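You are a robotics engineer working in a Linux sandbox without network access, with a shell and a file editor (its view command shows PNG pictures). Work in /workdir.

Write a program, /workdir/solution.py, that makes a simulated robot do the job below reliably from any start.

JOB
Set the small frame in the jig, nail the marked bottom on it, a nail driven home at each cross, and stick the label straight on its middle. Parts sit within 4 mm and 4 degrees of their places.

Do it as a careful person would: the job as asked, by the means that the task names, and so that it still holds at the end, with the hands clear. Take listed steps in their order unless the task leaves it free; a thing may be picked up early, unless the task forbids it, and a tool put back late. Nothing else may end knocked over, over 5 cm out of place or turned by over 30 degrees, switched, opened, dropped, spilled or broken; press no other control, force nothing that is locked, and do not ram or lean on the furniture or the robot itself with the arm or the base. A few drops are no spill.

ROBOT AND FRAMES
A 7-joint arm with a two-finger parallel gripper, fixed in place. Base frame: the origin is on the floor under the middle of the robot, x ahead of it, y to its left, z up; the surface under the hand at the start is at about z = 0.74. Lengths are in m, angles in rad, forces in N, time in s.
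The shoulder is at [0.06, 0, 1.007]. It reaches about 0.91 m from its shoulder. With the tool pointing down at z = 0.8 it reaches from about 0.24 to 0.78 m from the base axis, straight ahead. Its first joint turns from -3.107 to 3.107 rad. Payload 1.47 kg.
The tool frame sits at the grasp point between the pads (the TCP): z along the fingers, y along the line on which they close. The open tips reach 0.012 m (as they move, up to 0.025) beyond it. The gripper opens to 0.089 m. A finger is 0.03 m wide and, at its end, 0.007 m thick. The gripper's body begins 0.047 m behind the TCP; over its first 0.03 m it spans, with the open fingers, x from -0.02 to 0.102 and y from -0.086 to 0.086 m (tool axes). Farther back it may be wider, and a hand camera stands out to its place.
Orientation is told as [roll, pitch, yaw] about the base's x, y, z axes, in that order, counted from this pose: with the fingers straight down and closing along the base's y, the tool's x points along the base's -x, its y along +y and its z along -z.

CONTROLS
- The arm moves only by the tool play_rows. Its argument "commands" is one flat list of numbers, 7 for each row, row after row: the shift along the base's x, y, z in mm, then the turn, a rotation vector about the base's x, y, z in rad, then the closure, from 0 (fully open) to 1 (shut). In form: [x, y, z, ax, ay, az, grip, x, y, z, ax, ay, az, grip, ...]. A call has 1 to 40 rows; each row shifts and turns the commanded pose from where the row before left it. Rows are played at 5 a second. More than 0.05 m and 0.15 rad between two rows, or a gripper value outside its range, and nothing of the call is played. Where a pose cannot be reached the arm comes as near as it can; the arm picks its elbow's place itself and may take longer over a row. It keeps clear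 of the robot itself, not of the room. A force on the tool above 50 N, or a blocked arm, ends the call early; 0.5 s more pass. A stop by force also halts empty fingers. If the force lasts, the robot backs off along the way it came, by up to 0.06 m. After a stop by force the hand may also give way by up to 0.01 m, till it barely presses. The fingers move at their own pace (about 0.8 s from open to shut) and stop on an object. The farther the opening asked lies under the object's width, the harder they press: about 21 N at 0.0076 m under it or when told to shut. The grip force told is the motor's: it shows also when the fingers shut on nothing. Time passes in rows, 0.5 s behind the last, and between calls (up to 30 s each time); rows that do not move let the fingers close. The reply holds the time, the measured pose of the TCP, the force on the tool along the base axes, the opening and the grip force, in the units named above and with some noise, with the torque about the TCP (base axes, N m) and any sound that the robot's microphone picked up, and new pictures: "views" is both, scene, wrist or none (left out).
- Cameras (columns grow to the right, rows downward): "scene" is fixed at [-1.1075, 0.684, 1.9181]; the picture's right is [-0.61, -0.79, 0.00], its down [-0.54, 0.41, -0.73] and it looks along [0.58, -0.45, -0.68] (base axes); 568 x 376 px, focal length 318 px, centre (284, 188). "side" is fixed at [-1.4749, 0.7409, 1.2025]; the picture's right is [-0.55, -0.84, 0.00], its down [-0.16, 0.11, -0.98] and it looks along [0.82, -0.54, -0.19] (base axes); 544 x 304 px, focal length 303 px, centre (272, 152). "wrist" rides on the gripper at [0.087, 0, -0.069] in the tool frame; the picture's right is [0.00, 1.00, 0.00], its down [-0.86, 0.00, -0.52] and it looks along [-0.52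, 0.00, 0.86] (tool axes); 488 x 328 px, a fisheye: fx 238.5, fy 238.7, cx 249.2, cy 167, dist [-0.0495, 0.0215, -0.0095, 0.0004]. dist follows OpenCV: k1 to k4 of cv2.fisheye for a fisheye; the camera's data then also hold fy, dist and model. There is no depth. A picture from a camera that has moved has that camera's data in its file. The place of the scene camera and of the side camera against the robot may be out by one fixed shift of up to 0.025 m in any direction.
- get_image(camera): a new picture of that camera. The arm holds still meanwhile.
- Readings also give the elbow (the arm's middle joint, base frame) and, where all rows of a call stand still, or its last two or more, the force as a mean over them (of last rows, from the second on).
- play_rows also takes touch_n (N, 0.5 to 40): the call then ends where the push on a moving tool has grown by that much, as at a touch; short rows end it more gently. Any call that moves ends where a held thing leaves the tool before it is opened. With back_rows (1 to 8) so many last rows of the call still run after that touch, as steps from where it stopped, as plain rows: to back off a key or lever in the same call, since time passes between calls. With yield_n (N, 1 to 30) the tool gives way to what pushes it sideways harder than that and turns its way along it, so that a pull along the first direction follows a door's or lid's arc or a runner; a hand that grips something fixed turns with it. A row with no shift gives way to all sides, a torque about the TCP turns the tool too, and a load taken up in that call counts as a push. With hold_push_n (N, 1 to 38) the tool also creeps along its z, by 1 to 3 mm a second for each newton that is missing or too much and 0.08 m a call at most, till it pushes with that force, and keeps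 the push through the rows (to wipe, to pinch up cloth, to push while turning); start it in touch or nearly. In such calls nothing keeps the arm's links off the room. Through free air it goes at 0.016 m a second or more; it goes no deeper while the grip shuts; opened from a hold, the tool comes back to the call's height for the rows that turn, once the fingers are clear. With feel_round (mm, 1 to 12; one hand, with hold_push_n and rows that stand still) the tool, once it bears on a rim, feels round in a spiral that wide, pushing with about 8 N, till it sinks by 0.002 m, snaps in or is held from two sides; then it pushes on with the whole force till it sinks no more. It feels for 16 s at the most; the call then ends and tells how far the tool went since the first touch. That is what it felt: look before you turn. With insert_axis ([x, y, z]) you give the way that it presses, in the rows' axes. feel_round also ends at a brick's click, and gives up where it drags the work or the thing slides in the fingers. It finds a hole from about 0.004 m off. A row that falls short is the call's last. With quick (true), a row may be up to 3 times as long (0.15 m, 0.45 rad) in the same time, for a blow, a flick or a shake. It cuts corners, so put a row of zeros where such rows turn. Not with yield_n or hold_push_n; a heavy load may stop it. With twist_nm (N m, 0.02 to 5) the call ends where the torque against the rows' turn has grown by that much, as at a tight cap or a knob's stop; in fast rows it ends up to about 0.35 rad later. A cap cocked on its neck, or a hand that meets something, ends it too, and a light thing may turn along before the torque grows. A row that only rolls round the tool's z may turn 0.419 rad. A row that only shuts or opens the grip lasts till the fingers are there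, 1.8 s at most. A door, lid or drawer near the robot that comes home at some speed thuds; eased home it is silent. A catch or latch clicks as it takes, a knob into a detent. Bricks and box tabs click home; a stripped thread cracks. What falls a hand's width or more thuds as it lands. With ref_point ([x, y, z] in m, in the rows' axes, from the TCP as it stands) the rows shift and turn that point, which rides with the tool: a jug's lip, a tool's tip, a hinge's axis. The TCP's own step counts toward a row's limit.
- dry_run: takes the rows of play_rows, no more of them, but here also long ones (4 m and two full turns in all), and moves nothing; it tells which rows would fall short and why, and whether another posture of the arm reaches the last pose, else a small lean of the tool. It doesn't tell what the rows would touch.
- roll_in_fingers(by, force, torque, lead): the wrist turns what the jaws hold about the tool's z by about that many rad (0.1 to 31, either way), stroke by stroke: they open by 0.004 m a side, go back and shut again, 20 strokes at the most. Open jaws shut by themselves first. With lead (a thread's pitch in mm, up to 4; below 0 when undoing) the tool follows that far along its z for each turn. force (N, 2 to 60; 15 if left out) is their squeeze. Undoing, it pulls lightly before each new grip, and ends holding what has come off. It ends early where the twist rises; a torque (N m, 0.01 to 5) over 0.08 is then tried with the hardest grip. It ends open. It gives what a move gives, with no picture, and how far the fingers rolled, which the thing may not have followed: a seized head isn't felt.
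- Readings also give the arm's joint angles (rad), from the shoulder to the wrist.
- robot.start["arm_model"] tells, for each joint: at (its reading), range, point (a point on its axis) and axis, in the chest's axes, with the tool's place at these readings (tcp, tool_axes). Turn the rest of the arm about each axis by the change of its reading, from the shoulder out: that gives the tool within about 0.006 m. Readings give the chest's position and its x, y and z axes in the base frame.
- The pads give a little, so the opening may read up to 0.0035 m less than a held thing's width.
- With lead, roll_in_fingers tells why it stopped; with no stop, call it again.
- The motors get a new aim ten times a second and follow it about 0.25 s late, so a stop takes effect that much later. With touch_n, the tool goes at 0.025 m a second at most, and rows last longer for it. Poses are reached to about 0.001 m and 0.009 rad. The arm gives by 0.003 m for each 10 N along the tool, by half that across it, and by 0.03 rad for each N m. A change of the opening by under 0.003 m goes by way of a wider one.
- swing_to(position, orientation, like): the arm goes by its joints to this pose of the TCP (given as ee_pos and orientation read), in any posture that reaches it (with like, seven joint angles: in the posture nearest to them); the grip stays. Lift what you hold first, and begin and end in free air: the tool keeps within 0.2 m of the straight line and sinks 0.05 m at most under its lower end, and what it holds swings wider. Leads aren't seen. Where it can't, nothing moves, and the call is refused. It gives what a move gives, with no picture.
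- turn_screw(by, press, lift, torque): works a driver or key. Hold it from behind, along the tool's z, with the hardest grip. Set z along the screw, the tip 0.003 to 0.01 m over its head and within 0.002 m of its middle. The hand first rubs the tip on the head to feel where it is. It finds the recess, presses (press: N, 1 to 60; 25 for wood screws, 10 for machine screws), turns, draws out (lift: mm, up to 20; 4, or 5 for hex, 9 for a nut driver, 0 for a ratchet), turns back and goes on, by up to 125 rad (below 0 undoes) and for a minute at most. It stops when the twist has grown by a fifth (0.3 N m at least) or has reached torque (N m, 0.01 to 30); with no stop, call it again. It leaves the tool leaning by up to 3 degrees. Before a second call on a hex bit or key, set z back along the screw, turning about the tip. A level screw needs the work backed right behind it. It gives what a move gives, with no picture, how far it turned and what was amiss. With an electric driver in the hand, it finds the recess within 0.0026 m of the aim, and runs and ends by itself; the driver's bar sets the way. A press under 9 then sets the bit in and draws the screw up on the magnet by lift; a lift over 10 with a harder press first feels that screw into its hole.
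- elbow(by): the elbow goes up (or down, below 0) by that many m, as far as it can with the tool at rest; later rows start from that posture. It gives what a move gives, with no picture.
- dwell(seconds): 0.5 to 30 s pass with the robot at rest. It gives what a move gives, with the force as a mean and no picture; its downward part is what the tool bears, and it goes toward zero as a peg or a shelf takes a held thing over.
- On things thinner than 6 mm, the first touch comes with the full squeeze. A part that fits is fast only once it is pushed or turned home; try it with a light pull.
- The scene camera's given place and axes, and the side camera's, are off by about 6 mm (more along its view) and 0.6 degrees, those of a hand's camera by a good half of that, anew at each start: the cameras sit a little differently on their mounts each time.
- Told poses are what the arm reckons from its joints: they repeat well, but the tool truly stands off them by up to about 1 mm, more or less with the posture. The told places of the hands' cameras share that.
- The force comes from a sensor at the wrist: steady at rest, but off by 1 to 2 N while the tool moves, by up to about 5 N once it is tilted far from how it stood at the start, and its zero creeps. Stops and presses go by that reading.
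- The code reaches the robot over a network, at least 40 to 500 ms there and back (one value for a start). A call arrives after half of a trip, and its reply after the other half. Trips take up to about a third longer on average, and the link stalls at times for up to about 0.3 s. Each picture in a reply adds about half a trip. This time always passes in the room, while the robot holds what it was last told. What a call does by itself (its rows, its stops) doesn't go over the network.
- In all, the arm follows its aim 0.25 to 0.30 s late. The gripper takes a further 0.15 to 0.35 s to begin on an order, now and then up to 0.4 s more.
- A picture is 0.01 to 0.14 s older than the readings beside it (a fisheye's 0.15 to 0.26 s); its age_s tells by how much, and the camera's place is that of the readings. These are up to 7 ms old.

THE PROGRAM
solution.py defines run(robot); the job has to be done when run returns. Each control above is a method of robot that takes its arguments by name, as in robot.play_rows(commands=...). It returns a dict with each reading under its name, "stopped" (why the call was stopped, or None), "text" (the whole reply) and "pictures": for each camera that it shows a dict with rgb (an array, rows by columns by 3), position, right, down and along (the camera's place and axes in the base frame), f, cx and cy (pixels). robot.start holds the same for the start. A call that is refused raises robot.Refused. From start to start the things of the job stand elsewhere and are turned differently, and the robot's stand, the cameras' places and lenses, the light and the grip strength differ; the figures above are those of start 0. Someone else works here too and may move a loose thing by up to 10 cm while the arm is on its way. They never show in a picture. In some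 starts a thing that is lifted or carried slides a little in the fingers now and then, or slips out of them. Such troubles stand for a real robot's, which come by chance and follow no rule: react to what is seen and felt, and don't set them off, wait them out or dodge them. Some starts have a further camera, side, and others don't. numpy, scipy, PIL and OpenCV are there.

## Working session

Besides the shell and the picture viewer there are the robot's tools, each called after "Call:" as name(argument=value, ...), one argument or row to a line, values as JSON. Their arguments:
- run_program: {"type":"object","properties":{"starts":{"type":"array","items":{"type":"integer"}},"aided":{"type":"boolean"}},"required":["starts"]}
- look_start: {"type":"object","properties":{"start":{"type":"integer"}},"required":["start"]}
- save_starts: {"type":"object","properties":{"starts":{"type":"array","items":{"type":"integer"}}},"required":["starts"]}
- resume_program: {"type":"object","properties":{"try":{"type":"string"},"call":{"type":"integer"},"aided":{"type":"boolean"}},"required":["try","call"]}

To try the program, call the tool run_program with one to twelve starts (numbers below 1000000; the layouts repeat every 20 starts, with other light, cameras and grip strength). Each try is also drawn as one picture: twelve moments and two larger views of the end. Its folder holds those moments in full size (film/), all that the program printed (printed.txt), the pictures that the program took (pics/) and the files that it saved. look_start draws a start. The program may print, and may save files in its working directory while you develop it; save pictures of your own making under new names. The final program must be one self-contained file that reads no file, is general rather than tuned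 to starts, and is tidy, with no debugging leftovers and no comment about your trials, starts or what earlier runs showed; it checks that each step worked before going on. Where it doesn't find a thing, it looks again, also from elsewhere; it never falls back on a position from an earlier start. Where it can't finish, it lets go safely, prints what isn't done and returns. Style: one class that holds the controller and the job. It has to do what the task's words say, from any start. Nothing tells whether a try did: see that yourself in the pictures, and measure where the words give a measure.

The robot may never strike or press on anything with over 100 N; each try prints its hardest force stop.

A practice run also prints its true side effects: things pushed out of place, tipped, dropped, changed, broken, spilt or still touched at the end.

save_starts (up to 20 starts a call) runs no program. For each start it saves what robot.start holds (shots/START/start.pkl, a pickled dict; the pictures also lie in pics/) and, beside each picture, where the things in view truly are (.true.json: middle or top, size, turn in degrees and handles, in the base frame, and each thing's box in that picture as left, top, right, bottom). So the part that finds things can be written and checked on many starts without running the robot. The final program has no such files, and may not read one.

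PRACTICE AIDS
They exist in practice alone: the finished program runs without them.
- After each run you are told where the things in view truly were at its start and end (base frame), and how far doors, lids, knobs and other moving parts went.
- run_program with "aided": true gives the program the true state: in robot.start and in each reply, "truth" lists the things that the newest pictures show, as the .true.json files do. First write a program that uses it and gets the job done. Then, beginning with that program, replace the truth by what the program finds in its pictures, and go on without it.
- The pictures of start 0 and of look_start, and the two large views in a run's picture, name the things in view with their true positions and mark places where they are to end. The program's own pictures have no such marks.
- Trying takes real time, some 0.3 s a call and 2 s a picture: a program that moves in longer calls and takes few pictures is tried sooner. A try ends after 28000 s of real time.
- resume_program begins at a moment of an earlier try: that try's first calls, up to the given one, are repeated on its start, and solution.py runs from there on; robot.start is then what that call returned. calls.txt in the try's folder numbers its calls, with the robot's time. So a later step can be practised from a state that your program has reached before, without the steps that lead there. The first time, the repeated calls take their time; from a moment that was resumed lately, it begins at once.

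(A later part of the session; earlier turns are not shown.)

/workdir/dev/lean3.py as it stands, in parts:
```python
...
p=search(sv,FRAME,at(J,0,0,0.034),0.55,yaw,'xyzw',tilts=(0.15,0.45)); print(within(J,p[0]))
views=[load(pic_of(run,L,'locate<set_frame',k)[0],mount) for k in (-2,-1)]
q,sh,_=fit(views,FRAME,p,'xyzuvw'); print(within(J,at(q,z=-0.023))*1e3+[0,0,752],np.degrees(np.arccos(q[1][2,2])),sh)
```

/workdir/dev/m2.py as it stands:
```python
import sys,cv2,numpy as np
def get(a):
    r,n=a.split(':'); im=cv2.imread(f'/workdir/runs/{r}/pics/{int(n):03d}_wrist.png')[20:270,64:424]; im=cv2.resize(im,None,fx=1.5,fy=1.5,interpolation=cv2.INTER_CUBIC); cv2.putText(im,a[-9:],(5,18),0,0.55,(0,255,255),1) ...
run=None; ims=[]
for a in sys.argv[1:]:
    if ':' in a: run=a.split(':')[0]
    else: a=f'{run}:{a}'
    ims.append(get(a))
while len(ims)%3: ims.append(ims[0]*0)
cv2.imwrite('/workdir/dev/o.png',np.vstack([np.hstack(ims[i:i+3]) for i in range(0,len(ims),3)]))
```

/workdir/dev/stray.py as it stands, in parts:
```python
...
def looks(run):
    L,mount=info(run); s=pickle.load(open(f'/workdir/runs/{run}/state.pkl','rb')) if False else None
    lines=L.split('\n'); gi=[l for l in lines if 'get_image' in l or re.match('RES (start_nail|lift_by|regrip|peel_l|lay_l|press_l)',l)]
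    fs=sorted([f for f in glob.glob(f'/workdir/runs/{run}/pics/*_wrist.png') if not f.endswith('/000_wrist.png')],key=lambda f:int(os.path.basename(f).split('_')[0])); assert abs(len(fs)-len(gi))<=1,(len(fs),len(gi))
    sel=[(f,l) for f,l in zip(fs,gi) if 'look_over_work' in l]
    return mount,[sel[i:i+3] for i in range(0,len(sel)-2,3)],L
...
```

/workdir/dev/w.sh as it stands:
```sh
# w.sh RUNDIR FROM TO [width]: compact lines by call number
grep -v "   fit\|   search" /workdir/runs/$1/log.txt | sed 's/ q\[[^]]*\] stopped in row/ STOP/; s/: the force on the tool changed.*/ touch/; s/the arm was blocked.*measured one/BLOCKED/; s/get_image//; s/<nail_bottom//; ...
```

```bash
cd /workdir; for s in 2007 2010 2004 2027 2024 2030 2021; do echo "== $s"; grep "^RES" runs/102_start$s/log.txt | grep -v "carry_bottom True" | sed 's/^RES *//; s/ t0.0//g' | cut -c1-150; done; for s in 2009 2029 2049 2028 2031; do grep "^RES.*\(peel\|lay_l\|releas\|press_l\)" runs/102_start$s/log.txt | grep -v None$ | sed 's/.*paper label//' | tr '\n' ' '; echo; done
```

```text
== 2007
take_frame True
parts 121 201.0
DROP 149
stray_nails ['(-41.1,-25.5,804.0) y-87.0']
lift_by_head 14 calls t289 -> ok w3.7 g25 (-41.5,-25.3,809.0) t88 [0.807, 0.812] hand[ 5.4 -0.4 23.4]
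regrip_at_edge 17 calls t321 -> ok w3.1 g25 (132.4,10.2,810.0) t2 [0.797, 0.823] hand[-13.4   0.3  24.4]
start_nail 42 calls t376 -> True w11.9 g0 None
DROP 250
stray_nails ['(159.0,0.7,740.8) y-90.0']
drag 0 0 0 0 (159.0,-7.3,740.8)d0by[,,0,125]
stray_nails []
DROP 298
stray_nails ['(161.2,-53.7,740.8) y-93.0']
drag 0 0 0 0 (160.8,-61.7,740.8)d90by[,,0,-35]
stray_nails []
DROP 344
TROUBLE TimeUp()
== 2010
take_frame False
take_frame False
take_frame False
take_frame False
take_frame False
take_frame False
take_frame False
take_frame False
TROUBLE RuntimeError('the frame does not sit in the jig')
== 2004
take_frame True
parts 109 194.9
DROP 137
stray_nails ['(42.3,-6.4,804.3) y201.0']
lift_by_head 14 calls t292 -> ok w3.6 g25 (42.6,-5.8,809.0) t88 [0.807, 0.812] hand[ 6.3 -0.9 23.8]
regrip_at_edge 4 calls t299 -> None w0.0 g7 None
stray_nails ['(58.5,-2.7,804.3) y225.0']
lift_by_head 14 calls t335 -> ok w3.6 g26 (57.5,-2.3,809.0) t88 [0.806, 0.812] hand[ 4.6 -1.1 23.8]
regrip_at_edge 18 calls t372 -> ok w3.2 g25 (132.4,10.5,810.0) t1 [0.797, 0.823] hand[-13.2  -0.7  24. ]
start_nail 60 calls t455 -> True w12.0 g0 None
DROP 283
stray_nails ['(162.7,-69.2,740.4) y-78.0']
drag 0 0 0 0 (164.4,-77.1,740.4)d90by[,,4,-20]
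stray_nails ['(166.1,-85.7,740.4) y-78.0']
lift_by_head 14 calls t559 -> ok w3.6 g24 (165.6,-83.6,745.0) t88 [0.742, 0.748] hand[ 7.1  0.6 23.6]
TROUBLE TimeUp()
== 2027
take_frame True
parts 112 222.6
DROP 140
stray_nails ['(10.1,-6.5,804.6) y-95.9']
lift_by_head 14 calls t328 -> ok w3.2 g25 (9.5,-7.0,809.0) t88 [0.807, 0.812] hand[ 4.7 -0.2 24. ]
regrip_at_edge 17 calls t365 -> ok w3.2 g25 (131.8,9.5,810.0) t1 [0.797, 0.823] hand[-14.4   0.2  25. ]
start_nail 47 calls t437 -> True w12.1 g0 None
DROP 246
stray_nails ['(155.9,22.2,741.0) y-71.9']
drag 0 0 0 0 (158.4,14.6,741.0)d0by[13,32]
stray_nails ['(-67.3,64.1,802.7) y-2.9', '(165.9,45.4,741.0) y-80.9']
lift_by_head 16 calls t556 -> None w7.9 g0 None
stray_nails ['(165.5,44.9,741.0) y-80.9']
TROUBLE TimeUp()
== 2024
take_frame True
parts 112 218.7
DROP 140
stray_nails ['(-8.7,8.4,804.2) y63.0']
lift_by_head 14 calls t325 -> ok w3.6 g25 (-9.7,6.4,809.0) t87 [0.806, 0.812] hand[-6.4 -0.3 23.7]
regrip_at_edge 17 calls t357 -> ok w3.2 g25 (132.4,10.0,810.0) t1 [0.797, 0.823] hand[-12.9   0.2  23.9]
start_nail 61 calls t451 -> True w12.0 g0 None
DROP 260
stray_nails ['(160.8,-12.3,740.5) y96.0']
drag 0 0 0 0 (159.9,-4.4,740.5)d0by[,,8,-80]
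stray_nails ['(166.0,-92.8,740.5) y-87.0']
TROUBLE TimeUp()
== 2030
take_frame True
parts 111 187.7
DROP 139
stray_nails ['(-39.2,-5.8,804.4) y128.9']
lift_by_head 14 calls t279 -> ok w3.6 g26 (-39.4,-5.8,810.0) t88 [0.807, 0.813] hand[-4.2  0.4 23.3]
regrip_at_edge 18 calls t309 -> ok w3.2 g24 (132.4,8.9,810.0) t2 [0.797, 0.824] hand[-13.    0.7  24.7]
start_nail 48 calls t371 -> True w12.0 g0 (0.2,55.0,812.0) t3 [0.799, 0.825] hand[-23.5   0.5  58.5]
DROP 247
stray_nails []
DROP 287
stray_nails ['(274.2,-7.6,770.9) y185.9']
lift_by_head 14 calls t502 -> ok w3.6 g25 (276.0,-7.5,777.0) t87 [0.774, 0.779] hand[ 6.8  0.2 22.9]
regrip_at_edge 3 calls t507 -> None w0.0 g22 None
stray_nails ['(273.2,-6.1,770.9) y185.9', '(158.0,-42.2,739.7) y89.9']
drag 0 0 0 0 (158.0,-34.2,739.7)d0by[,,0,170]
stray_nails ['(273.2,-6.1,770.9) y188.9']
TROUBLE TimeUp()
== 2021
take_frame True
parts 110 209.0
DROP 138
stray_nails ['(-32.8,11.4,804.0) y-87.0']
lift_by_head 14 calls t313 -> ok w3.7 g25 (-32.8,11.3,809.0) t87 [0.807, 0.812] hand[ 5.2 -0.2 23.5]
regrip_at_edge 17 calls t349 -> ok w3.1 g25 (132.7,9.8,810.0) t2 [0.797, 0.824] hand[-13.1   0.   24. ]
start_nail 47 calls t420 -> True w11.9 g0 (0.5,54.4,811.0) t2 [0.798, 0.824] hand[-22.7  -0.1  57.1]
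DROP 244
stray_nails ['(160.0,-70.7,739.6) y-93.0']
lift_by_head 15 calls t496 -> ok w3.7 g25 (160.9,-68.0,746.0) t87 [0.743, 0.748] hand[ 7.4 -0.  22.8]
regrip_at_edge 17 calls t531 -> ok w3.1 g25 (110.0,9.8,836.0) t103 [0.832, 0.841] hand[-24.7  -0.5  11.3]
TROUBLE RuntimeError('the arm does not reach where it has to go')
 (313.7,36.9,861.0) y14 t25  (-1.3,11.8,814.0) y-0 t0  (-0.4,1.8,804.0) y-0 t0  (-1.4,2.8,804.0) y-0 t0 
 (315.8,28.3,851.0) y14 t62  (-2.2,9.9,814.0) y-0 t0  (-2.2,-0.1,804.0) y-0 t0  (-2.2,0.9,804.0) y-0 t0 
 (313.9,34.5,859.0) y14 t35  (-0.1,10.7,814.0) y-0 t0  (-0.1,0.7,804.0) y-0 t0  (-1.1,1.7,804.0) y-0 t0 
 (270.0,46.1,860.0) y-10 t27  (0.0,11.0,814.0) y0 t0  (0.0,1.0,804.0) y0 t0  (-1.0,2.0,804.0) y0 t0 
 (280.8,90.5,857.0) y-28 t45  (-0.3,9.8,814.0) y-0 t0  (-0.3,-0.2,804.0) y-0 t0  (-0.3,0.8,804.0) y-0 t0 
```

```bash
cd /workdir; tail -9 runs/102_start2021/log.txt | cut -c1-260; echo; grep -v "^   fit\|look_at\|find_jig\|survey" runs/102_start2010/log.txt | sed 's/| bottom.*//; s/<set_frame//; s/stopped in row/SR/' | cut -c1-190 | sed -n '8,52p'
```

```text
289 regrip_at_edge<fetch_stray_nail t525 T(145.2,9.1,837.1) F(1.8,1.0,-0.3) w3.1 g25 n(127.0,9.8,816.0)t68z0.809
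290 regrip_at_edge<fetch_stray_nail t529 T(131.2,9.7,838.5) F(-0.4,1.0,-0.2) w3.1 g25 n(104.4,9.8,831.0)t103z0.826
291 regrip_at_edge<fetch_stray_nail t530 T(136.2,9.5,843.9) F(0.0,0.4,0.1) w3.1 g24 n(109.3,10.5,837.0)t103z0.832
292 fetch_stray_nail t531 T(136.2,9.4,843.5) F(0.0,0.5,0.0) w3.1 g25 n(110.0,9.8,836.0)t103z0.832
RES regrip_at_edge 17 calls t531 -> ok w3.1 g25 (110.0,9.8,836.0) t103 [0.832, 0.841] hand[-24.7  -0.5  11.3]
293 start_nail t533 T(17.4,-49.7,858.6) F(1.1,0.8,0.6) w3.1 g24 n(-3.9,-48.8,841.0)t79z0.837
294 start_nail t535 T(17.2,-49.7,858.7) F(1.0,0.8,-0.0) w3.1 g25 n(-3.9,-48.8,841.0)t79z0.837
295 start_nail t536 T(17.2,-50.9,858.7) F(1.1,0.8,-0.3) w3.1 g25 n(-4.6,-49.5,841.0)t79z0.837
RES TROUBLE RuntimeError('the arm does not reach where it has to go')

29 take_frame t47 T(-232.1,-102.4,929.8) F(-0.2,0.1,-0.1) w34.1 g0
30 take_frame t48 T(-232.1,-102.4,929.8) F(-0.2,0.0,-0.1) w34.1 g0
31 take_frame t54 T(-300.7,-167.0,833.7) F(-0.5,0.1,-0.7) w34.1 g0
32 still_lies<take_frame get_image  | frame(-299.3,-112.8,763.0) y-1 t0 
33 take_frame t57 T(-301.4,-166.9,784.0) F(-0.3,-0.0,-0.4) w34.1 g0
34 take_frame t58 T(-301.4,-166.9,784.0) F(-0.3,-0.2,-0.0) w12.0 g23
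35 take_frame t59 T(-301.3,-167.0,784.0) F(-0.3,-0.2,0.1) w12.0 g23
36 take_frame t64 T(-1.9,-58.8,870.3) F(-0.1,0.2,-0.5) w0.0 g18 q[ 0.44  0.01  0.5   2.33 -0.03  0.8   1.76] SR 23: the held thing left the tool; the commanded pose is now the measured one
RES   take_frame False
37 set_frame t66 T(-2.0,-58.8,870.3) F(-0.5,-0.2,-0.3) w30.0 g0
38 set_frame t67 T(-1.9,-58.8,870.3) F(-0.5,-0.2,-0.3) w30.0 g0
39 set_frame t68 T(-2.4,-59.4,940.3) F(-0.6,-0.4,-0.4) w30.0 g0
40 set_frame t69 T(-2.4,-59.4,941.1) F(-0.5,-0.0,-0.0) w0.0 g19
41 set_frame t70 T(-2.4,-59.4,941.0) F(-0.5,0.1,-0.1) w0.0 g18
42 locate t74 T(-53.9,-46.3,931.0) F(-0.2,-0.1,-0.3) w0.0 g19
43 locate get_image  | frame(-43.1,-8.5,800.0) y-1 t27 
44 locate t76 T(58.5,-30.9,930.9) F(-0.3,-0.4,-0.2) w0.0 g18
45 locate get_image  | frame(-43.1,-8.5,800.0) y-1 t27 
   search frame (-63.9,-19.2,820.0) y-0.5 t27.2
46 take_frame t85 T(58.4,-31.0,930.9) F(-0.7,-0.4,0.2) w34.1 g0
47 take_frame t86 T(58.4,-31.0,930.9) F(-0.7,-0.3,0.2) w34.1 g0
48 take_frame t90 T(-63.8,-90.5,837.7) F(-0.3,0.2,-0.2) w34.1 g0
49 still_lies<take_frame get_image  | frame(-43.1,-8.5,800.0) y-1 t27 
RES   take_frame False
50 set_frame t92 T(-63.8,-90.5,837.7) F(-0.4,0.0,0.2) w30.0 g0
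51 set_frame t93 T(-63.7,-90.6,837.7) F(-0.3,0.1,0.2) w30.0 g0
52 set_frame t94 T(-64.6,-122.4,900.5) F(-0.4,0.0,0.3) w30.0 g0
53 set_frame t95 T(-64.4,-122.4,900.2) F(-0.6,-0.1,-0.1) w0.0 g19
54 set_frame t96 T(-64.4,-122.4,900.2) F(-0.8,-0.1,-0.0) w0.0 g19
55 locate t100 T(-106.4,-122.5,930.0) F(-0.7,-0.2,0.4) w0.0 g18
56 locate get_image  | frame(-43.1,-8.5,800.0) y-1 t27 
57 locate t102 T(-0.6,-90.8,930.6) F(-0.1,0.3,-0.2) w0.0 g18
58 locate get_image  | frame(-43.1,-8.5,800.0) y-1 t27 
   search frame (-43.4,-19.3,819.7) y-0.5 t27.2
59 take_frame t106 T(-0.7,-90.7,930.6) F(-0.3,-0.1,0.0) w34.1 g0
60 take_frame t107 T(-0.7,-90.7,930.6) F(-0.3,-0.1,0.0) w34.1 g0
61 take_frame t111 T(-44.3,-89.5,838.8) F(-0.3,0.0,-0.3) w34.1 g0
62 still_lies<take_frame get_image  | frame(-43.1,-8.5,800.0) y-1 t27 
63 take_frame t114 T(-43.9,-70.3,800.3) F(-0.1,-0.7,2.3) w34.1 g0 q[-0.94 -0.2   2.04  2.75 -0.08 -0.15  2.02] SR 11: the force on the tool changed by as much as was asked; the commanded pos
RES   take_frame False
64 set_frame t116 T(-43.9,-70.5,800.2) F(-0.7,-0.0,0.2) w29.5 g0
65 set_frame t117 T(-43.9,-70.5,800.2) F(-0.9,0.0,0.0) w29.5 g0
66 set_frame t118 T(-44.5,-103.0,861.7) F(-0.6,0.0,-0.4) w29.5 g0
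67 set_frame t119 T(-44.9,-102.8,862.7) F(-0.4,-0.4,-0.2) w0.0 g18
68 set_frame t120 T(-44.8,-102.7,862.7) F(-0.2,-0.6,-0.2) w0.0 g19
```

```bash
cd /workdir; for s in 2007 2030; do grep -A7 "drag_out<drag" runs/102_start$s/log.txt | grep "drag_out<drag\|HEARD\|get_image" | sed 's/| frame[^|]*//; s/| bottom[^|]*//; s/| label[^|]*//; s/| hammer[^|]*//' | cut -c1-200; done; grep "get_image" runs/102_start2007/log.txt | tail -9 | grep -o "^[0-9]*\|nail([^)]*) y[-0-9]* t[0-9]*" | tr '\n' ' '
```

```text
275 drag_out<drag t447 T(158.8,111.1,764.3) F(-0.6,-3.0,4.5) w0.0 g22
276 drag_out<drag t448 T(158.9,116.0,764.4) F(-0.6,-3.1,4.8) w0.0 g23
277 drag_out<drag t449 T(159.4,117.1,772.3) F(-0.3,0.1,-0.5) w0.0 g23
281 look_over_work<stray_nails get_image  | nail(-1.2,54.6,814.0) y100 t5 | nail(224.3,76.7,741.0) y-10 t88 
283 look_over_work<stray_nails get_image  | nail(-1.2,54.6,814.0) y100 t5 | nail(224.3,76.7,741.0) y-10 t88 
323 drag_out<drag t529 T(161.0,-95.9,764.4) F(-1.2,3.3,4.4) w0.0 g23
324 drag_out<drag t530 T(161.0,-98.3,771.0) F(-0.6,0.3,-0.7) w0.0 g23
328 look_over_work<stray_nails get_image  | nail(-1.2,54.6,814.0) y100 t5 | nail(224.3,76.7,741.0) y-10 t88 
330 look_over_work<stray_nails get_image  | nail(-1.2,54.6,814.0) y100 t5 | nail(224.3,76.7,741.0) y-10 t88 
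337 drag_out<drag t550 T(158.7,84.4,764.3) F(-0.6,-1.8,3.7) w0.0 g23
338 drag_out<drag t554 T(158.6,135.4,764.3) F(-0.8,-2.0,4.6) w0.0 g22
339 drag_out<drag t556 T(158.8,134.9,773.4) F(-0.4,0.2,-0.3) w0.0 g24
343 look_over_work<stray_nails get_image  | nail(0.2,55.0,812.0) y200 t3 | nail(274.5,-6.1,771.0) y-60 t88 
345 look_over_work<stray_nails get_image  | nail(0.2,55.0,812.0) y200 t3 | nail(274.5,-6.1,771.0) y-60 t88 
310 nail(-1.2,54.6,814.0) y100 t5 nail(224.3,76.7,741.0) y-10 t88 312 nail(-1.2,54.6,814.0) y100 t5 nail(224.3,76.7,741.0) y-10 t88 314 nail(224.3,76.7,741.0) y-10 t88 328 nail(-1.2,54.6,814.0) y100 t5 nail(224.3,76.7,741.0) y-10 t88 330 nail(-1.2,54.6,814.0) y100 t5 nail(224.3,76.7,741.0) y-10 t88 332 nail(224.3,76.7,741.0) y-10 t88 336 nail(224.3,76.7,741.0) y-10 t88 348 nail(159.3,-33.7,741.0) y-1 t88 nail(-1.2,54.6,814.0) y100 t5 nail(224.3,76.7,741.0) y-10 t88 350 nail(224.3,76.7,741.0) y-10 t88 
```

```bash
cd /workdir; grep "search frame\|take_frame t.*SR\|take_frame.*stopped\|^RES" runs/102_start2010/log.txt | sed 's/q\[.*\] stopped in row/SR/' | cut -c1-110 | sed -n '3,40p'; grep -n "q\[" runs/102_start2021/log.txt | tail -4 | cut -c1-150; ls runs/102_start2010/pics | grep wrist.png | sed 's/_wrist.png//' | sort -n | tr '\n' ' '; echo; ls runs/102_start2007/pics | grep wrist.png | sed 's/_wrist.png//' | sort -n | tail -22| tr '\n' ' '; echo;  ls runs/102_start2030/pics | grep wrist.png | sed 's/_wrist.png//' | sort -n | tail -12| tr '\n' ' '
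```

```text
36 take_frame<set_frame t64 T(-1.9,-58.8,870.3) F(-0.1,0.2,-0.5) w0.0 g18 SR 23: the held thing left the tool;
RES   take_frame False
   search frame (-63.9,-19.2,820.0) y-0.5 t27.2
RES   take_frame False
   search frame (-43.4,-19.3,819.7) y-0.5 t27.2
63 take_frame<set_frame t114 T(-43.9,-70.3,800.3) F(-0.1,-0.7,2.3) w34.1 g0 SR 11: the force on the tool chang
RES   take_frame False
   search frame (-43.7,-19.4,819.8) y-0.5 t27.3
77 take_frame<set_frame t140 T(-3.7,-70.3,800.3) F(-0.4,-0.1,0.2) w34.1 g0 SR 11: the force on the tool change
RES   take_frame False
   search frame (-43.9,-19.6,819.9) y-0.5 t27.4
91 take_frame<set_frame t164 T(-84.9,-70.4,800.1) F(-0.9,-0.5,1.0) w34.1 g0 SR 11: the force on the tool chang
RES   take_frame False
   search frame (-44.0,-19.3,820.1) y-0.5 t27.3
106 take_frame<set_frame t193 T(-45.3,-70.7,800.3) F(-0.5,-0.6,0.9) w34.1 g0 SR 11: the force on the tool chan
RES   take_frame False
   search frame (-43.6,-19.6,820.0) y-0.5 t27.4
120 take_frame<set_frame t218 T(-4.3,-70.6,800.4) F(-0.5,-1.2,1.4) w34.1 g0 SR 11: the force on the tool chang
RES   take_frame False
   search frame (-43.5,-19.7,820.0) y-0.5 t27.3
134 take_frame<set_frame t244 T(-83.5,-71.3,799.9) F(-0.4,-1.5,2.6) w34.1 g0 SR 11: the force on the tool chan
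RES   take_frame False
   search frame (-44.0,-19.5,820.0) y-0.5 t27.2
RES TROUBLE RuntimeError('the frame does not sit in the jig')
221:171 touch<regrip_at_edge t320 T(125.8,10.2,826.7) F(0.2,0.5,0.5) w3.7 g25 q[ 1.01  0.62 -0.4   1.65  0.28  0.93 -1.85] stopped in row 7: the force
239:188 touch<start_nail t356 T(5.5,54.0,843.5) F(0.8,0.6,0.6) w3.1 g25 q[ 1.59  1.03 -1.01  1.32  0.56  1.19  1.44] stopped in row 14: the force on t
324:267 touch<set_tips_down t485 T(159.9,-74.8,765.0) F(0.0,0.3,0.0) w8.2 g0 q[ 2.86 -0.76 -2.19  1.99 -0.84  0.85  0.42] stopped in row 7: the force 
336:278 touch<regrip_at_edge t504 T(125.4,10.3,827.5) F(0.2,0.2,-0.1) w3.7 g25 q[ 2.99 -1.01 -1.96  1.59 -0.99  1.24 -1.13] stopped in row 7: the forc
000 007 010 012 015 017 020 022 025 027 030 033 035 040 054 057 062 071 074 079 089 091 096 106 108 113 123 125 130 139 141 146 155 157 162 171 173 
293 296 298 302 304 306 323 325 327 331 345 347 349 354 356 358 373 375 377 381 394 396 
337 341 343 346 361 364 368 370 372 389 391 393 
```

```bash
cd /workdir; sed -i 's/\[20:270,64:424\]/[0:250,64:424]/' dev/m2.py; python3 dev/m2.py 102_start2007:302 323 325 354 373 375 102_start2030:368 389 391
```

```text
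(no output)
```

View /workdir/dev/o.png

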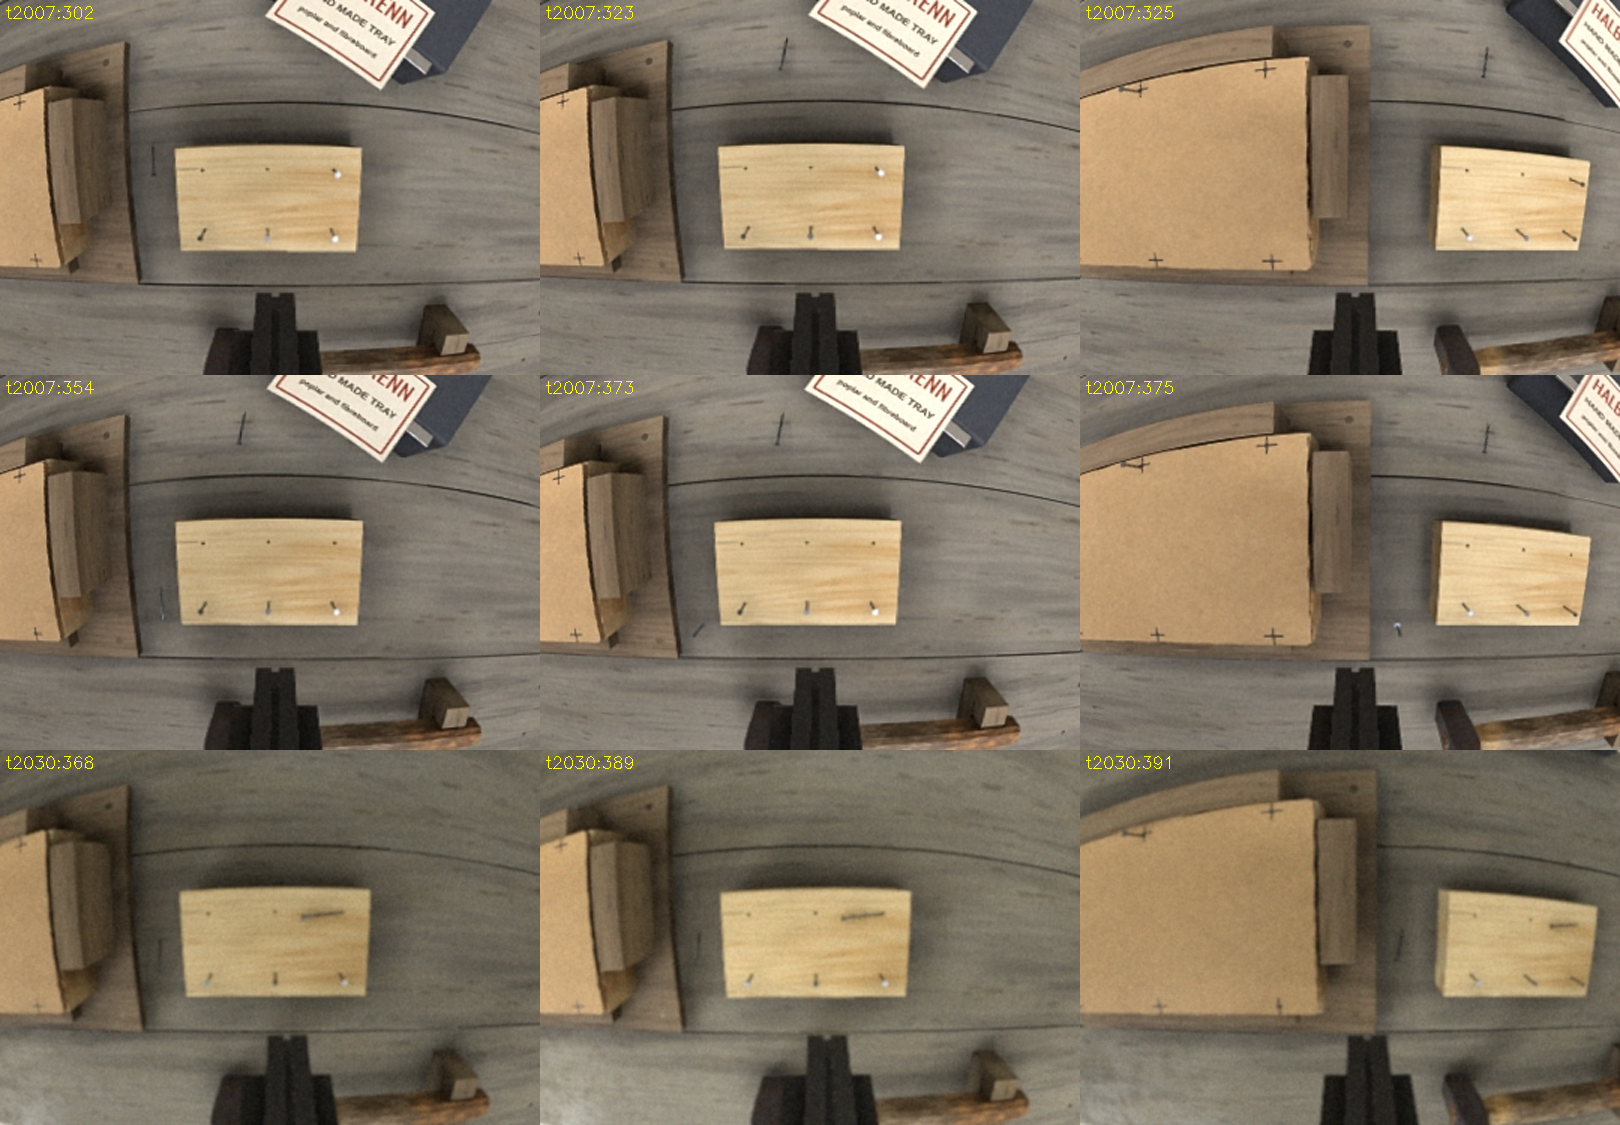

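```bash
cd /workdir; wc -l src/*; cat src/a_head.py; cat src/c_motion.py
```

```text
    92 src/a_head.py
   262 src/b_geom.py
   255 src/c_motion.py
   166 src/d_parts.py
   380 src/e_nails.py
   122 src/f_label.py
   124 src/proxy.py
     8 src/t_all.py
    17 src/t_collect.py
    20 src/t_drop.py
    19 src/t_dry.py
    24 src/t_ham.py
    19 src/t_label.py
    19 src/t_ladder.py
    18 src/t_ladder0.py
    36 src/t_lean.py
    23 src/t_mix.py
    15 src/t_nails.py
     7 src/t_parts.py
    44 src/t_rec.py
    43 src/t_rec0.py
    41 src/t_seam.py
    40 src/t_seam0.py
    24 src/t_slip.py
    19 src/t_stand.py
     8 src/t_survey.py
    15 src/t_x.py
    27 src/z_run.py
  1887 total
"""Nails the bottom of a small tray onto its frame in a jig, and labels it.

Lengths are in m, angles in rad, forces in N. A pose is a pair (position, axes), with the axes
as the columns of a matrix. A part's x runs along its long side and its y away from the robot.
"""
from itertools import product
from types import SimpleNamespace

import cv2
import numpy as np
from scipy.optimize import least_squares
from scipy.spatial.transform import Rotation

UP = np.array([0.0, 0.0, 1.0])
TOOL_DOWN = np.diag([-1.0, 1.0, -1.0])
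FULL_OPENING = 0.0888
FINGERTIP = 0.0252                          # how far nearly shut fingers reach beyond the TCP
JOINT_STIFFNESS = np.array([1500, 1500, 1000, 1000, 1000, 800, 800])    # N m for each rad
TOOL_GIVE = np.array([0.00015, 0.00015, 0.0003])                        # m for each N, in its axes
PALM = 0.0475                               # how far the gripper's body lies behind the TCP
CAMERA_PLACE = np.array([0.087, 0.0, -0.069])
CAMERA_AXES = np.array([[0.0, 1.0, 0.0], [-0.856, 0.0, -0.517], [-0.517, 0.0, 0.856]]).T
WIDE_REACHES = (12, 8, 5, 3, 2, 1.5)        # pixels within which edges are sought, round by round
WARM, BRIGHT, PALE = np.array([[1.0, 0.0, -1.0], [1 / 3, 1 / 3, 1 / 3], [1.0, 1 / 3, -1 / 3]])


def rim_marks(x, y, band):
    """Pairs of rectangles (x0, x1, y0, y1), just inside and just outside each side of a part."""
    ends = [((s * (x - band), s * x, -y, y), (s * x, s * (x + band), -y, y)) for s in (1, -1)]
    sides = [((-x, x, s * (y - band), s * y), (-x, x, s * y, s * (y + band))) for s in (1, -1)]
    return ends + sides


POCKET = (0.1065, 0.062)                    # half the room between the jig's stops
STOP_HEIGHT = 0.0497
CROSSES = [(x, y) for x in (-0.082, 0.0, 0.082) for y in (0.0545, -0.0545)]
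HOLES = [(x, y) for y in (0.02, -0.02) for x in (-0.042, 0.0, 0.042)]
NAIL_LENGTH = 0.0256
NAIL_RADIUS = 0.0012
HOLE_DEPTH = 0.009
NAIL_SLANT = 0.3                            # between a held nail and the fingers
NAIL_LEAN = -0.01                           # of a nail as it is set on its cross
NAIL_FRICTION = 0.49                        # the push that the pads pass on, for each N of grip
NAIL_SHEAR = 0.31                           # the least push to the side, for each N downward
START_FORCE = 16.5                          # of the fingers on a nail
DRIVE_FORCE = 47                            # of the hammer on a nail
PEEL_FORCE = 6.8                            # draws the label slowly off its backing
PEEL_DIP = 1.15                             # of the fingers while they peel and carry the label
PRESS_DIP = 1.79                            # of the fingers while they let go of it
PEELED_GAP = 0.0088                         # from the fingertips to the peeled label's crease

# Each part: its boxes (x0, x1, y0, y1, z0, z1) about the middle of its top, the height of that
# top over the bench, and marks: the first rectangle of each pair has more of its colour.
JIG = SimpleNamespace(
    name="jig", pitch=0.002, height=0.012, colour=WARM, contrast=0.08, marks=rim_marks(0.14, 0.095, 0.02),
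    boxes=[(-0.14, 0.14, -0.0964, 0.0937, -0.012, 0),
           (-0.085, 0.085, 0.062, 0.082, 0, 0.0497), (-0.085, 0.085, -0.082, -0.062, 0, 0.0148),
           (0.1065, 0.1265, -0.0292, 0.0499, 0, 0.0497),
           (-0.1265, -0.1065, -0.0292, 0.0499, 0, 0.0497)])
FRAME = SimpleNamespace(
    name="frame", pitch=0.002, height=0.046, colour=PALE, contrast=0.12,
    marks=rim_marks(0.1055, 0.061, 0.012)
    + [(wall, (-0.06, 0.06, -0.02, 0.02)) for wall, _ in rim_marks(0.1055, 0.061, 0.012)],
    boxes=[(-0.1055, 0.1055, 0.049, 0.061, -0.046, 0), (-0.1055, 0.1055, -0.061, -0.049, -0.046, 0),
           (0.0935, 0.1055, -0.049, 0.049, -0.046, 0), (-0.1055, -0.0935, -0.049, 0.049, -0.046, 0)])
BOTTOM = SimpleNamespace(
    name="bottom", pitch=0.002, height=0.051, colour=PALE, contrast=0.15,
    marks=rim_marks(0.105, 0.0605, 0.012)
    + [((-0.06, 0.06, -0.02, 0.02), beside) for _, beside in rim_marks(0.105, 0.0605, 0.012)],
    boxes=[(-0.105, 0.105, -0.0605, 0.0605, -0.006, 0)])
BLOCK = SimpleNamespace(
    name="nail block", pitch=0.002, height=0.030, colour=PALE, contrast=0.15,
    marks=rim_marks(0.06, 0.035, 0.016), boxes=[(-0.06, 0.06, -0.035, 0.035, -0.030, 0)])
LABEL = SimpleNamespace(
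    name="label", pitch=0.002, height=0.0758, colour=BRIGHT, contrast=0.3,
    marks=rim_marks(0.035, 0.03, 0.012)
    + [((-0.03, 0.03, -0.025, 0.025), (-0.05, 0.05, 0.04, 0.1))],
    boxes=[(-0.035, 0.035, -0.03, 0.03, 0, 0)])
HAMMER = SimpleNamespace(
    name="hammer", pitch=0.002, height=0.048, colour=(WARM + PALE) / 2, contrast=0.1,
    marks=[((0.014, 0.13, -0.006, 0.006), (0.02, 0.13, 0.016 * s, 0.03 * s)) for s in (1, -1)]
    + [(beside, (-0.01, 0.01, -0.008, 0.008))
       for beside in ((0.012, 0.03, -0.006, 0.006), (-0.04, -0.014, -0.008, 0.008))],
    boxes=[(-0.0115, 0.0115, -0.0115, 0.0115, -0.048, 0.012), (0, 0, -0.0115, 0.0115, 0.048, 0.048),
           (0.0115, 0.15, -0.0095, 0.0095, 0, 0)])
NAIL_MARKS = ([((x, x + 0.007, -0.00075, 0.00075), (x, x + 0.007, 0.003 * s, 0.005 * s))
               for x in (-0.0105, -0.0035, 0.0035) for s in (1, -1)]
              + [((0.004 * s, 0.012 * s, -0.001, 0.001), (0.015 * s, 0.021 * s, -0.001, 0.001))
                 for s in (1, -1)])
NAIL_ON_PALE = SimpleNamespace(pitch=0.0005, colour=-PALE, contrast=0.1, marks=NAIL_MARKS)
NAIL_ON_JIG = SimpleNamespace(pitch=0.0005, colour=-WARM, contrast=0.025, marks=NAIL_MARKS)
NAIL_ON_BENCH = SimpleNamespace(pitch=0.0005, colour=-WARM, contrast=0.018, marks=NAIL_MARKS)


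class TrayJob:
    """The arm's controller and the steps of the job. A step that fails raises RuntimeError."""

    def __init__(self, robot):
        self.robot = robot
        self.reply = robot.start
        self.model = {key: np.array(value) for key, value in robot.start["arm_model"].items()}
        self.chest = np.array(robot.start["chest position"])
        self.shoulder = self.chest + self.model["point"][0]
        self.aim = self.tool()
        self.closure = 0.0
        self.mount = np.zeros(6)
        self.bench = 0.74
        self.jig = self.bottom = self.block = self.hammer = None
        self.overview, self.tidy_views = [], []
        self.holes = list(HOLES)
        self.nails = {}
        self.missed = []
        self.unloaded = np.zeros(3)

    # Readings and moves

    def tool(self):
        axes = Rotation.from_euler("xyz", self.reply["orientation"]).as_matrix() @ TOOL_DOWN
        return np.array(self.reply["ee_pos"]), axes

    def force(self):
        return np.array(self.reply.get("mean force", self.reply["force"]))

    def opening(self):
        return self.reply["gripper_width"]

    def outward(self, point):
        """The heading from the shoulder to a point."""
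        return heading(point - self.shoulder)

    def rows(self, poses, step):
        """The rows that lead from the commanded pose through these poses."""
        rows, (position, axes) = [], self.aim
        for pose in poses:
            shift, rotation = pose[0] - position, turn_between(axes, pose[1])
            count = int(max(np.linalg.norm(shift) / step, np.linalg.norm(rotation) / 0.14)) + 1
            rows += [[*(1000 * shift / count), *(rotation / count), self.closure]] * count
            position, axes = pose
        return rows

    def follow(self, poses, step=0.045, rest=0, **options):
        """Moves through poses, then rests for some rows. Tells whether nothing stopped it."""
        rows = self.rows(poses, step) + [[0, 0, 0, 0, 0, 0, self.closure]] * rest
        for first in range(0, len(rows), 40):
            commands = [float(value) for row in rows[first:first + 40] for value in row]
            self.reply = self.robot.play_rows(commands=commands, **options)
            if self.reply["stopped"]:
                self.aim = self.tool()
                return False
        self.aim = poses[-1] if poses else self.aim
        return True

    def move(self, position, axes=None, **options):
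        return self.follow([(position, self.aim[1] if axes is None else axes)], **options)

    def shift(self, by, **options):
        return self.move(self.aim[0] + by, **options)

    def rest(self, rows=3):
        self.follow([], rest=rows)

    def settle(self, position, axes=None, step=0.02):
        """Moves to a pose in free air and takes out what the arm is left off by."""
        axes = self.aim[1] if axes is None else axes
        self.move(position, axes, step=step, rest=2)
        if (np.linalg.norm(self.tool()[0] - position) > 0.0012
                or np.linalg.norm(turn_between(self.tool()[1], axes)) > 0.012):
            self.aim = self.tool()
            self.move(position, axes, rest=2)
        if np.linalg.norm(self.tool()[0] - position) > 0.004:
            raise RuntimeError("the arm does not reach where it has to go")

    def travel(self, position, axes=None, height=0.15):
        """Goes up to a height over the bench, across, and down. The camera never turns inward."""
        axes = self.aim[1] if axes is None else axes
        self.aim = self.tool()
        here = self.aim[0]
        top = max(self.bench + height, min(here[2], position[2]))
        start, end = (np.r_[point[:2], max(point[2], top)] for point in (here, position))
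        way = [(start, self.aim[1]), (end, axes), (position, axes)]
        if np.linalg.norm(turn_between(self.aim[1], axes)) > 2:
            way.insert(1, ((start + end) / 2, pointing_down(self.outward(end))))
        return self.follow(way, rest=2)

    def fingers(self, opening):
        """Sets the opening, and waits until the fingers are there or press on something."""
        self.closure = 1 - opening / FULL_OPENING
        self.rest(1)
        for _ in range(5):
            before = self.opening()
            self.rest(2)
            steady = abs(self.opening() - before) < 0.0006
            if steady and (abs(self.opening() - opening) < 0.002 or self.reply["finger_force"] > 12):
                return

    def touch(self, by, force=1.5, step=0.001):
        """Moves slowly by this much at most. Tells whether the tool met something on the way."""
        met = not self.shift(by, step=step, touch_n=force)
        self.rest(2)
        return met

    def push(self):
        """The force on the tool, less what it read in free air."""
        return self.force() - self.unloaded

    def bear(self, more, shift=0.0, **options):
        """Changes the work's push on the tool by this force, allowing for how the arm gives."""
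        (_, axes), jacobian = self.kinematics(np.array(self.reply["joint angles"]))
        give = jacobian @ (more @ jacobian[:3] / JOINT_STIFFNESS)
        position = self.aim[0] + shift - give[:3] - axes @ (TOOL_GIVE * (more @ axes))
        return self.move(position, turn(-give[3:]) @ self.aim[1], step=0.006, rest=2, **options)

    def feel_height(self, point, axes):
        """The height of the surface near a point, felt with the shut fingertips."""
        self.travel(point + (FINGERTIP + 0.007) * UP, axes, height=0.1)
        if not self.touch(-0.014 * UP):
            raise RuntimeError("a surface is not where it was seen")
        height = self.tool()[0][2] - FINGERTIP
        self.shift(0.02 * UP)
        return height

    # Postures

    def kinematics(self, joints):
        """The tool's pose at these joint angles, and how it shifts and turns with each of them."""
        model = self.model
        origin, axes, pivots, hinges = self.chest, np.eye(3), [], []
        for point, axis, angle in zip(model["point"], model["axis"], joints - model["at"]):
            pivots.append(origin + axes @ point)
            hinges.append(axes @ axis)
            axes = axes @ turn(axis, angle)
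            origin = pivots[-1] - axes @ point
        tcp = origin + axes @ model["tcp"]
        jacobian = np.hstack([np.cross(hinges, tcp - pivots), hinges]).T
        return (tcp, axes @ model["tool_axes"].T), jacobian

    def joints_for(self, pose, joints):
        """The joint angles, starting from the given ones, that come nearest to a pose."""
        weights = np.repeat([1, 0.3], 3)
        for _ in range(40):
            (tcp, axes), jacobian = self.kinematics(joints)
            error = weights * np.r_[pose[0] - tcp, turn_between(axes, pose[1])]
            if np.linalg.norm(error) < 0.001:
                break
            jacobian = weights[:, None] * jacobian
            change = jacobian.T @ np.linalg.solve(jacobian @ jacobian.T + 1e-4 * np.eye(6), error)
            change /= max(1, np.abs(change).max() / 0.3)
            joints = np.clip(joints + change, *self.model["range"].T)
        return joints

    def swing(self, pose, joints):
        """Goes to a pose in the posture nearest to these joint angles, part of the way by rows if need be."""
        angles = Rotation.from_matrix(pose[1] @ TOOL_DOWN).as_euler("xyz")
        for share in (0.4, 0.6, 1.0, 1.0):
            try:
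                self.reply = self.robot.swing_to(
                    position=pose[0].tolist(), orientation=angles.tolist(), like=joints.tolist())
                break
            except self.robot.Refused:
                position, axes = self.aim
                self.move(position + share * (pose[0] - position) + 0.03 * UP,
                          turn(turn_between(axes, pose[1]), share) @ axes, rest=2)
        self.aim = self.tool()

    def stand_upright(self, yaw):
        """Swings, high over the bench, to the posture for working from above toward yaw."""
        self.move(np.r_[self.aim[0][:2], max(self.aim[0][2], self.bench + 0.2)])
        position = np.r_[(self.shoulder + 0.45 * level(yaw))[:2], self.bench + 0.3]
        pose = (position, pointing_down(yaw))
        self.swing(pose, self.joints_for(pose, np.array([yaw, 0, 0, 1.9, 0, 1.2, 0])))

    # Looking

    def look(self):
        picture = self.robot.get_image(camera="wrist")["pictures"]["wrist"]
        return make_view(picture, self.opening(), self.mount)

    def look_at(self, point, distance, yaw, pitch):
        """A picture with the point a little above its middle, clear of the fingers."""
        axes = pointing_down(yaw, pitch)
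        self.travel(point - axes @ (CAMERA_AXES @ [0, -0.25 * distance, distance] + CAMERA_PLACE), axes)
        return self.look()

    def look_down_on(self, point, distance=0.38):
        pitch = np.clip(2.5 * (np.linalg.norm((point - self.shoulder)[:2]) - 0.47), 0.1, 0.7)
        return self.look_at(point, distance, self.outward(point), pitch)

    def survey(self):
        """Pictures of the bench on both sides of the jig."""
        return [self.look_down_on(at(self.jig, x, y))
                for x, y in ((0.3, 0.03), (0, -0.03), (-0.28, -0.06))]

    def find_jig(self):
        """Finds the jig, and from views of it the bench's height and how the camera is mounted."""
        ahead = self.outward(self.aim[0])
        self.stand_upright(ahead)
        self.fingers(0)
        for yaw in ahead + np.array([0, 0.5, -0.5, -1.0, 1.0, 1.5, -1.5]):
            centre = np.r_[(self.shoulder + 0.5 * level(yaw))[:2], self.bench + JIG.height]
            self.jig = search([self.look_down_on(centre)], JIG, centre, 0.3, yaw - np.pi / 2, "xyzw", 0.55)
            if self.jig is None:
                continue
            away = heading(self.jig[1][:, 1])
            views = [self.look_at(at(self.jig, x, 0, 0.02), 0.27, away + side, pitch)
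                     for x, side, pitch in ((0, 0, 0.45), (0.1, -1.0, 0.2), (0, -1.9, -0.2),
                                            (0, 0, -0.1), (0, 1.9, -0.2), (-0.1, 1.0, 0.2))]
            self.overview = self.survey()
            pose, share, mount = fit(views + self.overview, JIG, self.jig, "xyzw",
                                     (10, 8, 6, 4, 3, 2, 1.5), self.mount)
            if share > 0.6:
                self.jig, self.mount, self.bench = pose, mount, pose[0][2] - JIG.height
                return
        raise RuntimeError("the jig was not found")

    def spot(self, views, part, near, reach, raised=0.0):
        """The pose of a part that the views show near a point, or None."""
        centre = np.r_[near[:2], self.bench + part.height + raised]
        return search(views, part, centre, reach, heading(self.jig[1][:, 0]), "xyzw",
                      tilts=(0.15, 0.45) if part is FRAME else ())

    def still_lies(self, part, pose):
        """Whether a look from where the hand stands shows a part at this pose."""
        seen, share, _ = fit([self.look()], part, pose, "xyzw", (3, 2, 1.5))
        return share > 0.7 and np.linalg.norm(seen[0] - pose[0]) < 0.008

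    def locate(self, part, near=None, raised=0.0):
        """Looks at a part from two sides, and searches the bench if it is not where expected."""
        for attempt in range(3):
            rough = None
            if near is None or attempt:
                if attempt:
                    self.overview = self.survey()
                rough = self.spot(self.overview, part, self.jig[0], 0.55)
                if rough is None:
                    continue
                near, raised = rough[0], max(0, rough[0][2] - self.bench - part.height)
            target = np.r_[near[:2], self.bench + part.height + raised]
            across = level(self.outward(near) + np.pi / 2)
            views = [self.look_down_on(target + side * across, 0.22) for side in (0.06, -0.06)]
            pose = self.spot(views, part, near, 0.11, raised)
            if pose is not None:
                return fit(views, part, pose, "xyzuvw", (3, 2, 1.5))[0]
            if rough is not None:
                pose, share, _ = fit(views, part, rough, "xyzuvw")
                if share > 0.6:
                    return pose
        raise RuntimeError(f"the {part.name} was not found")
```

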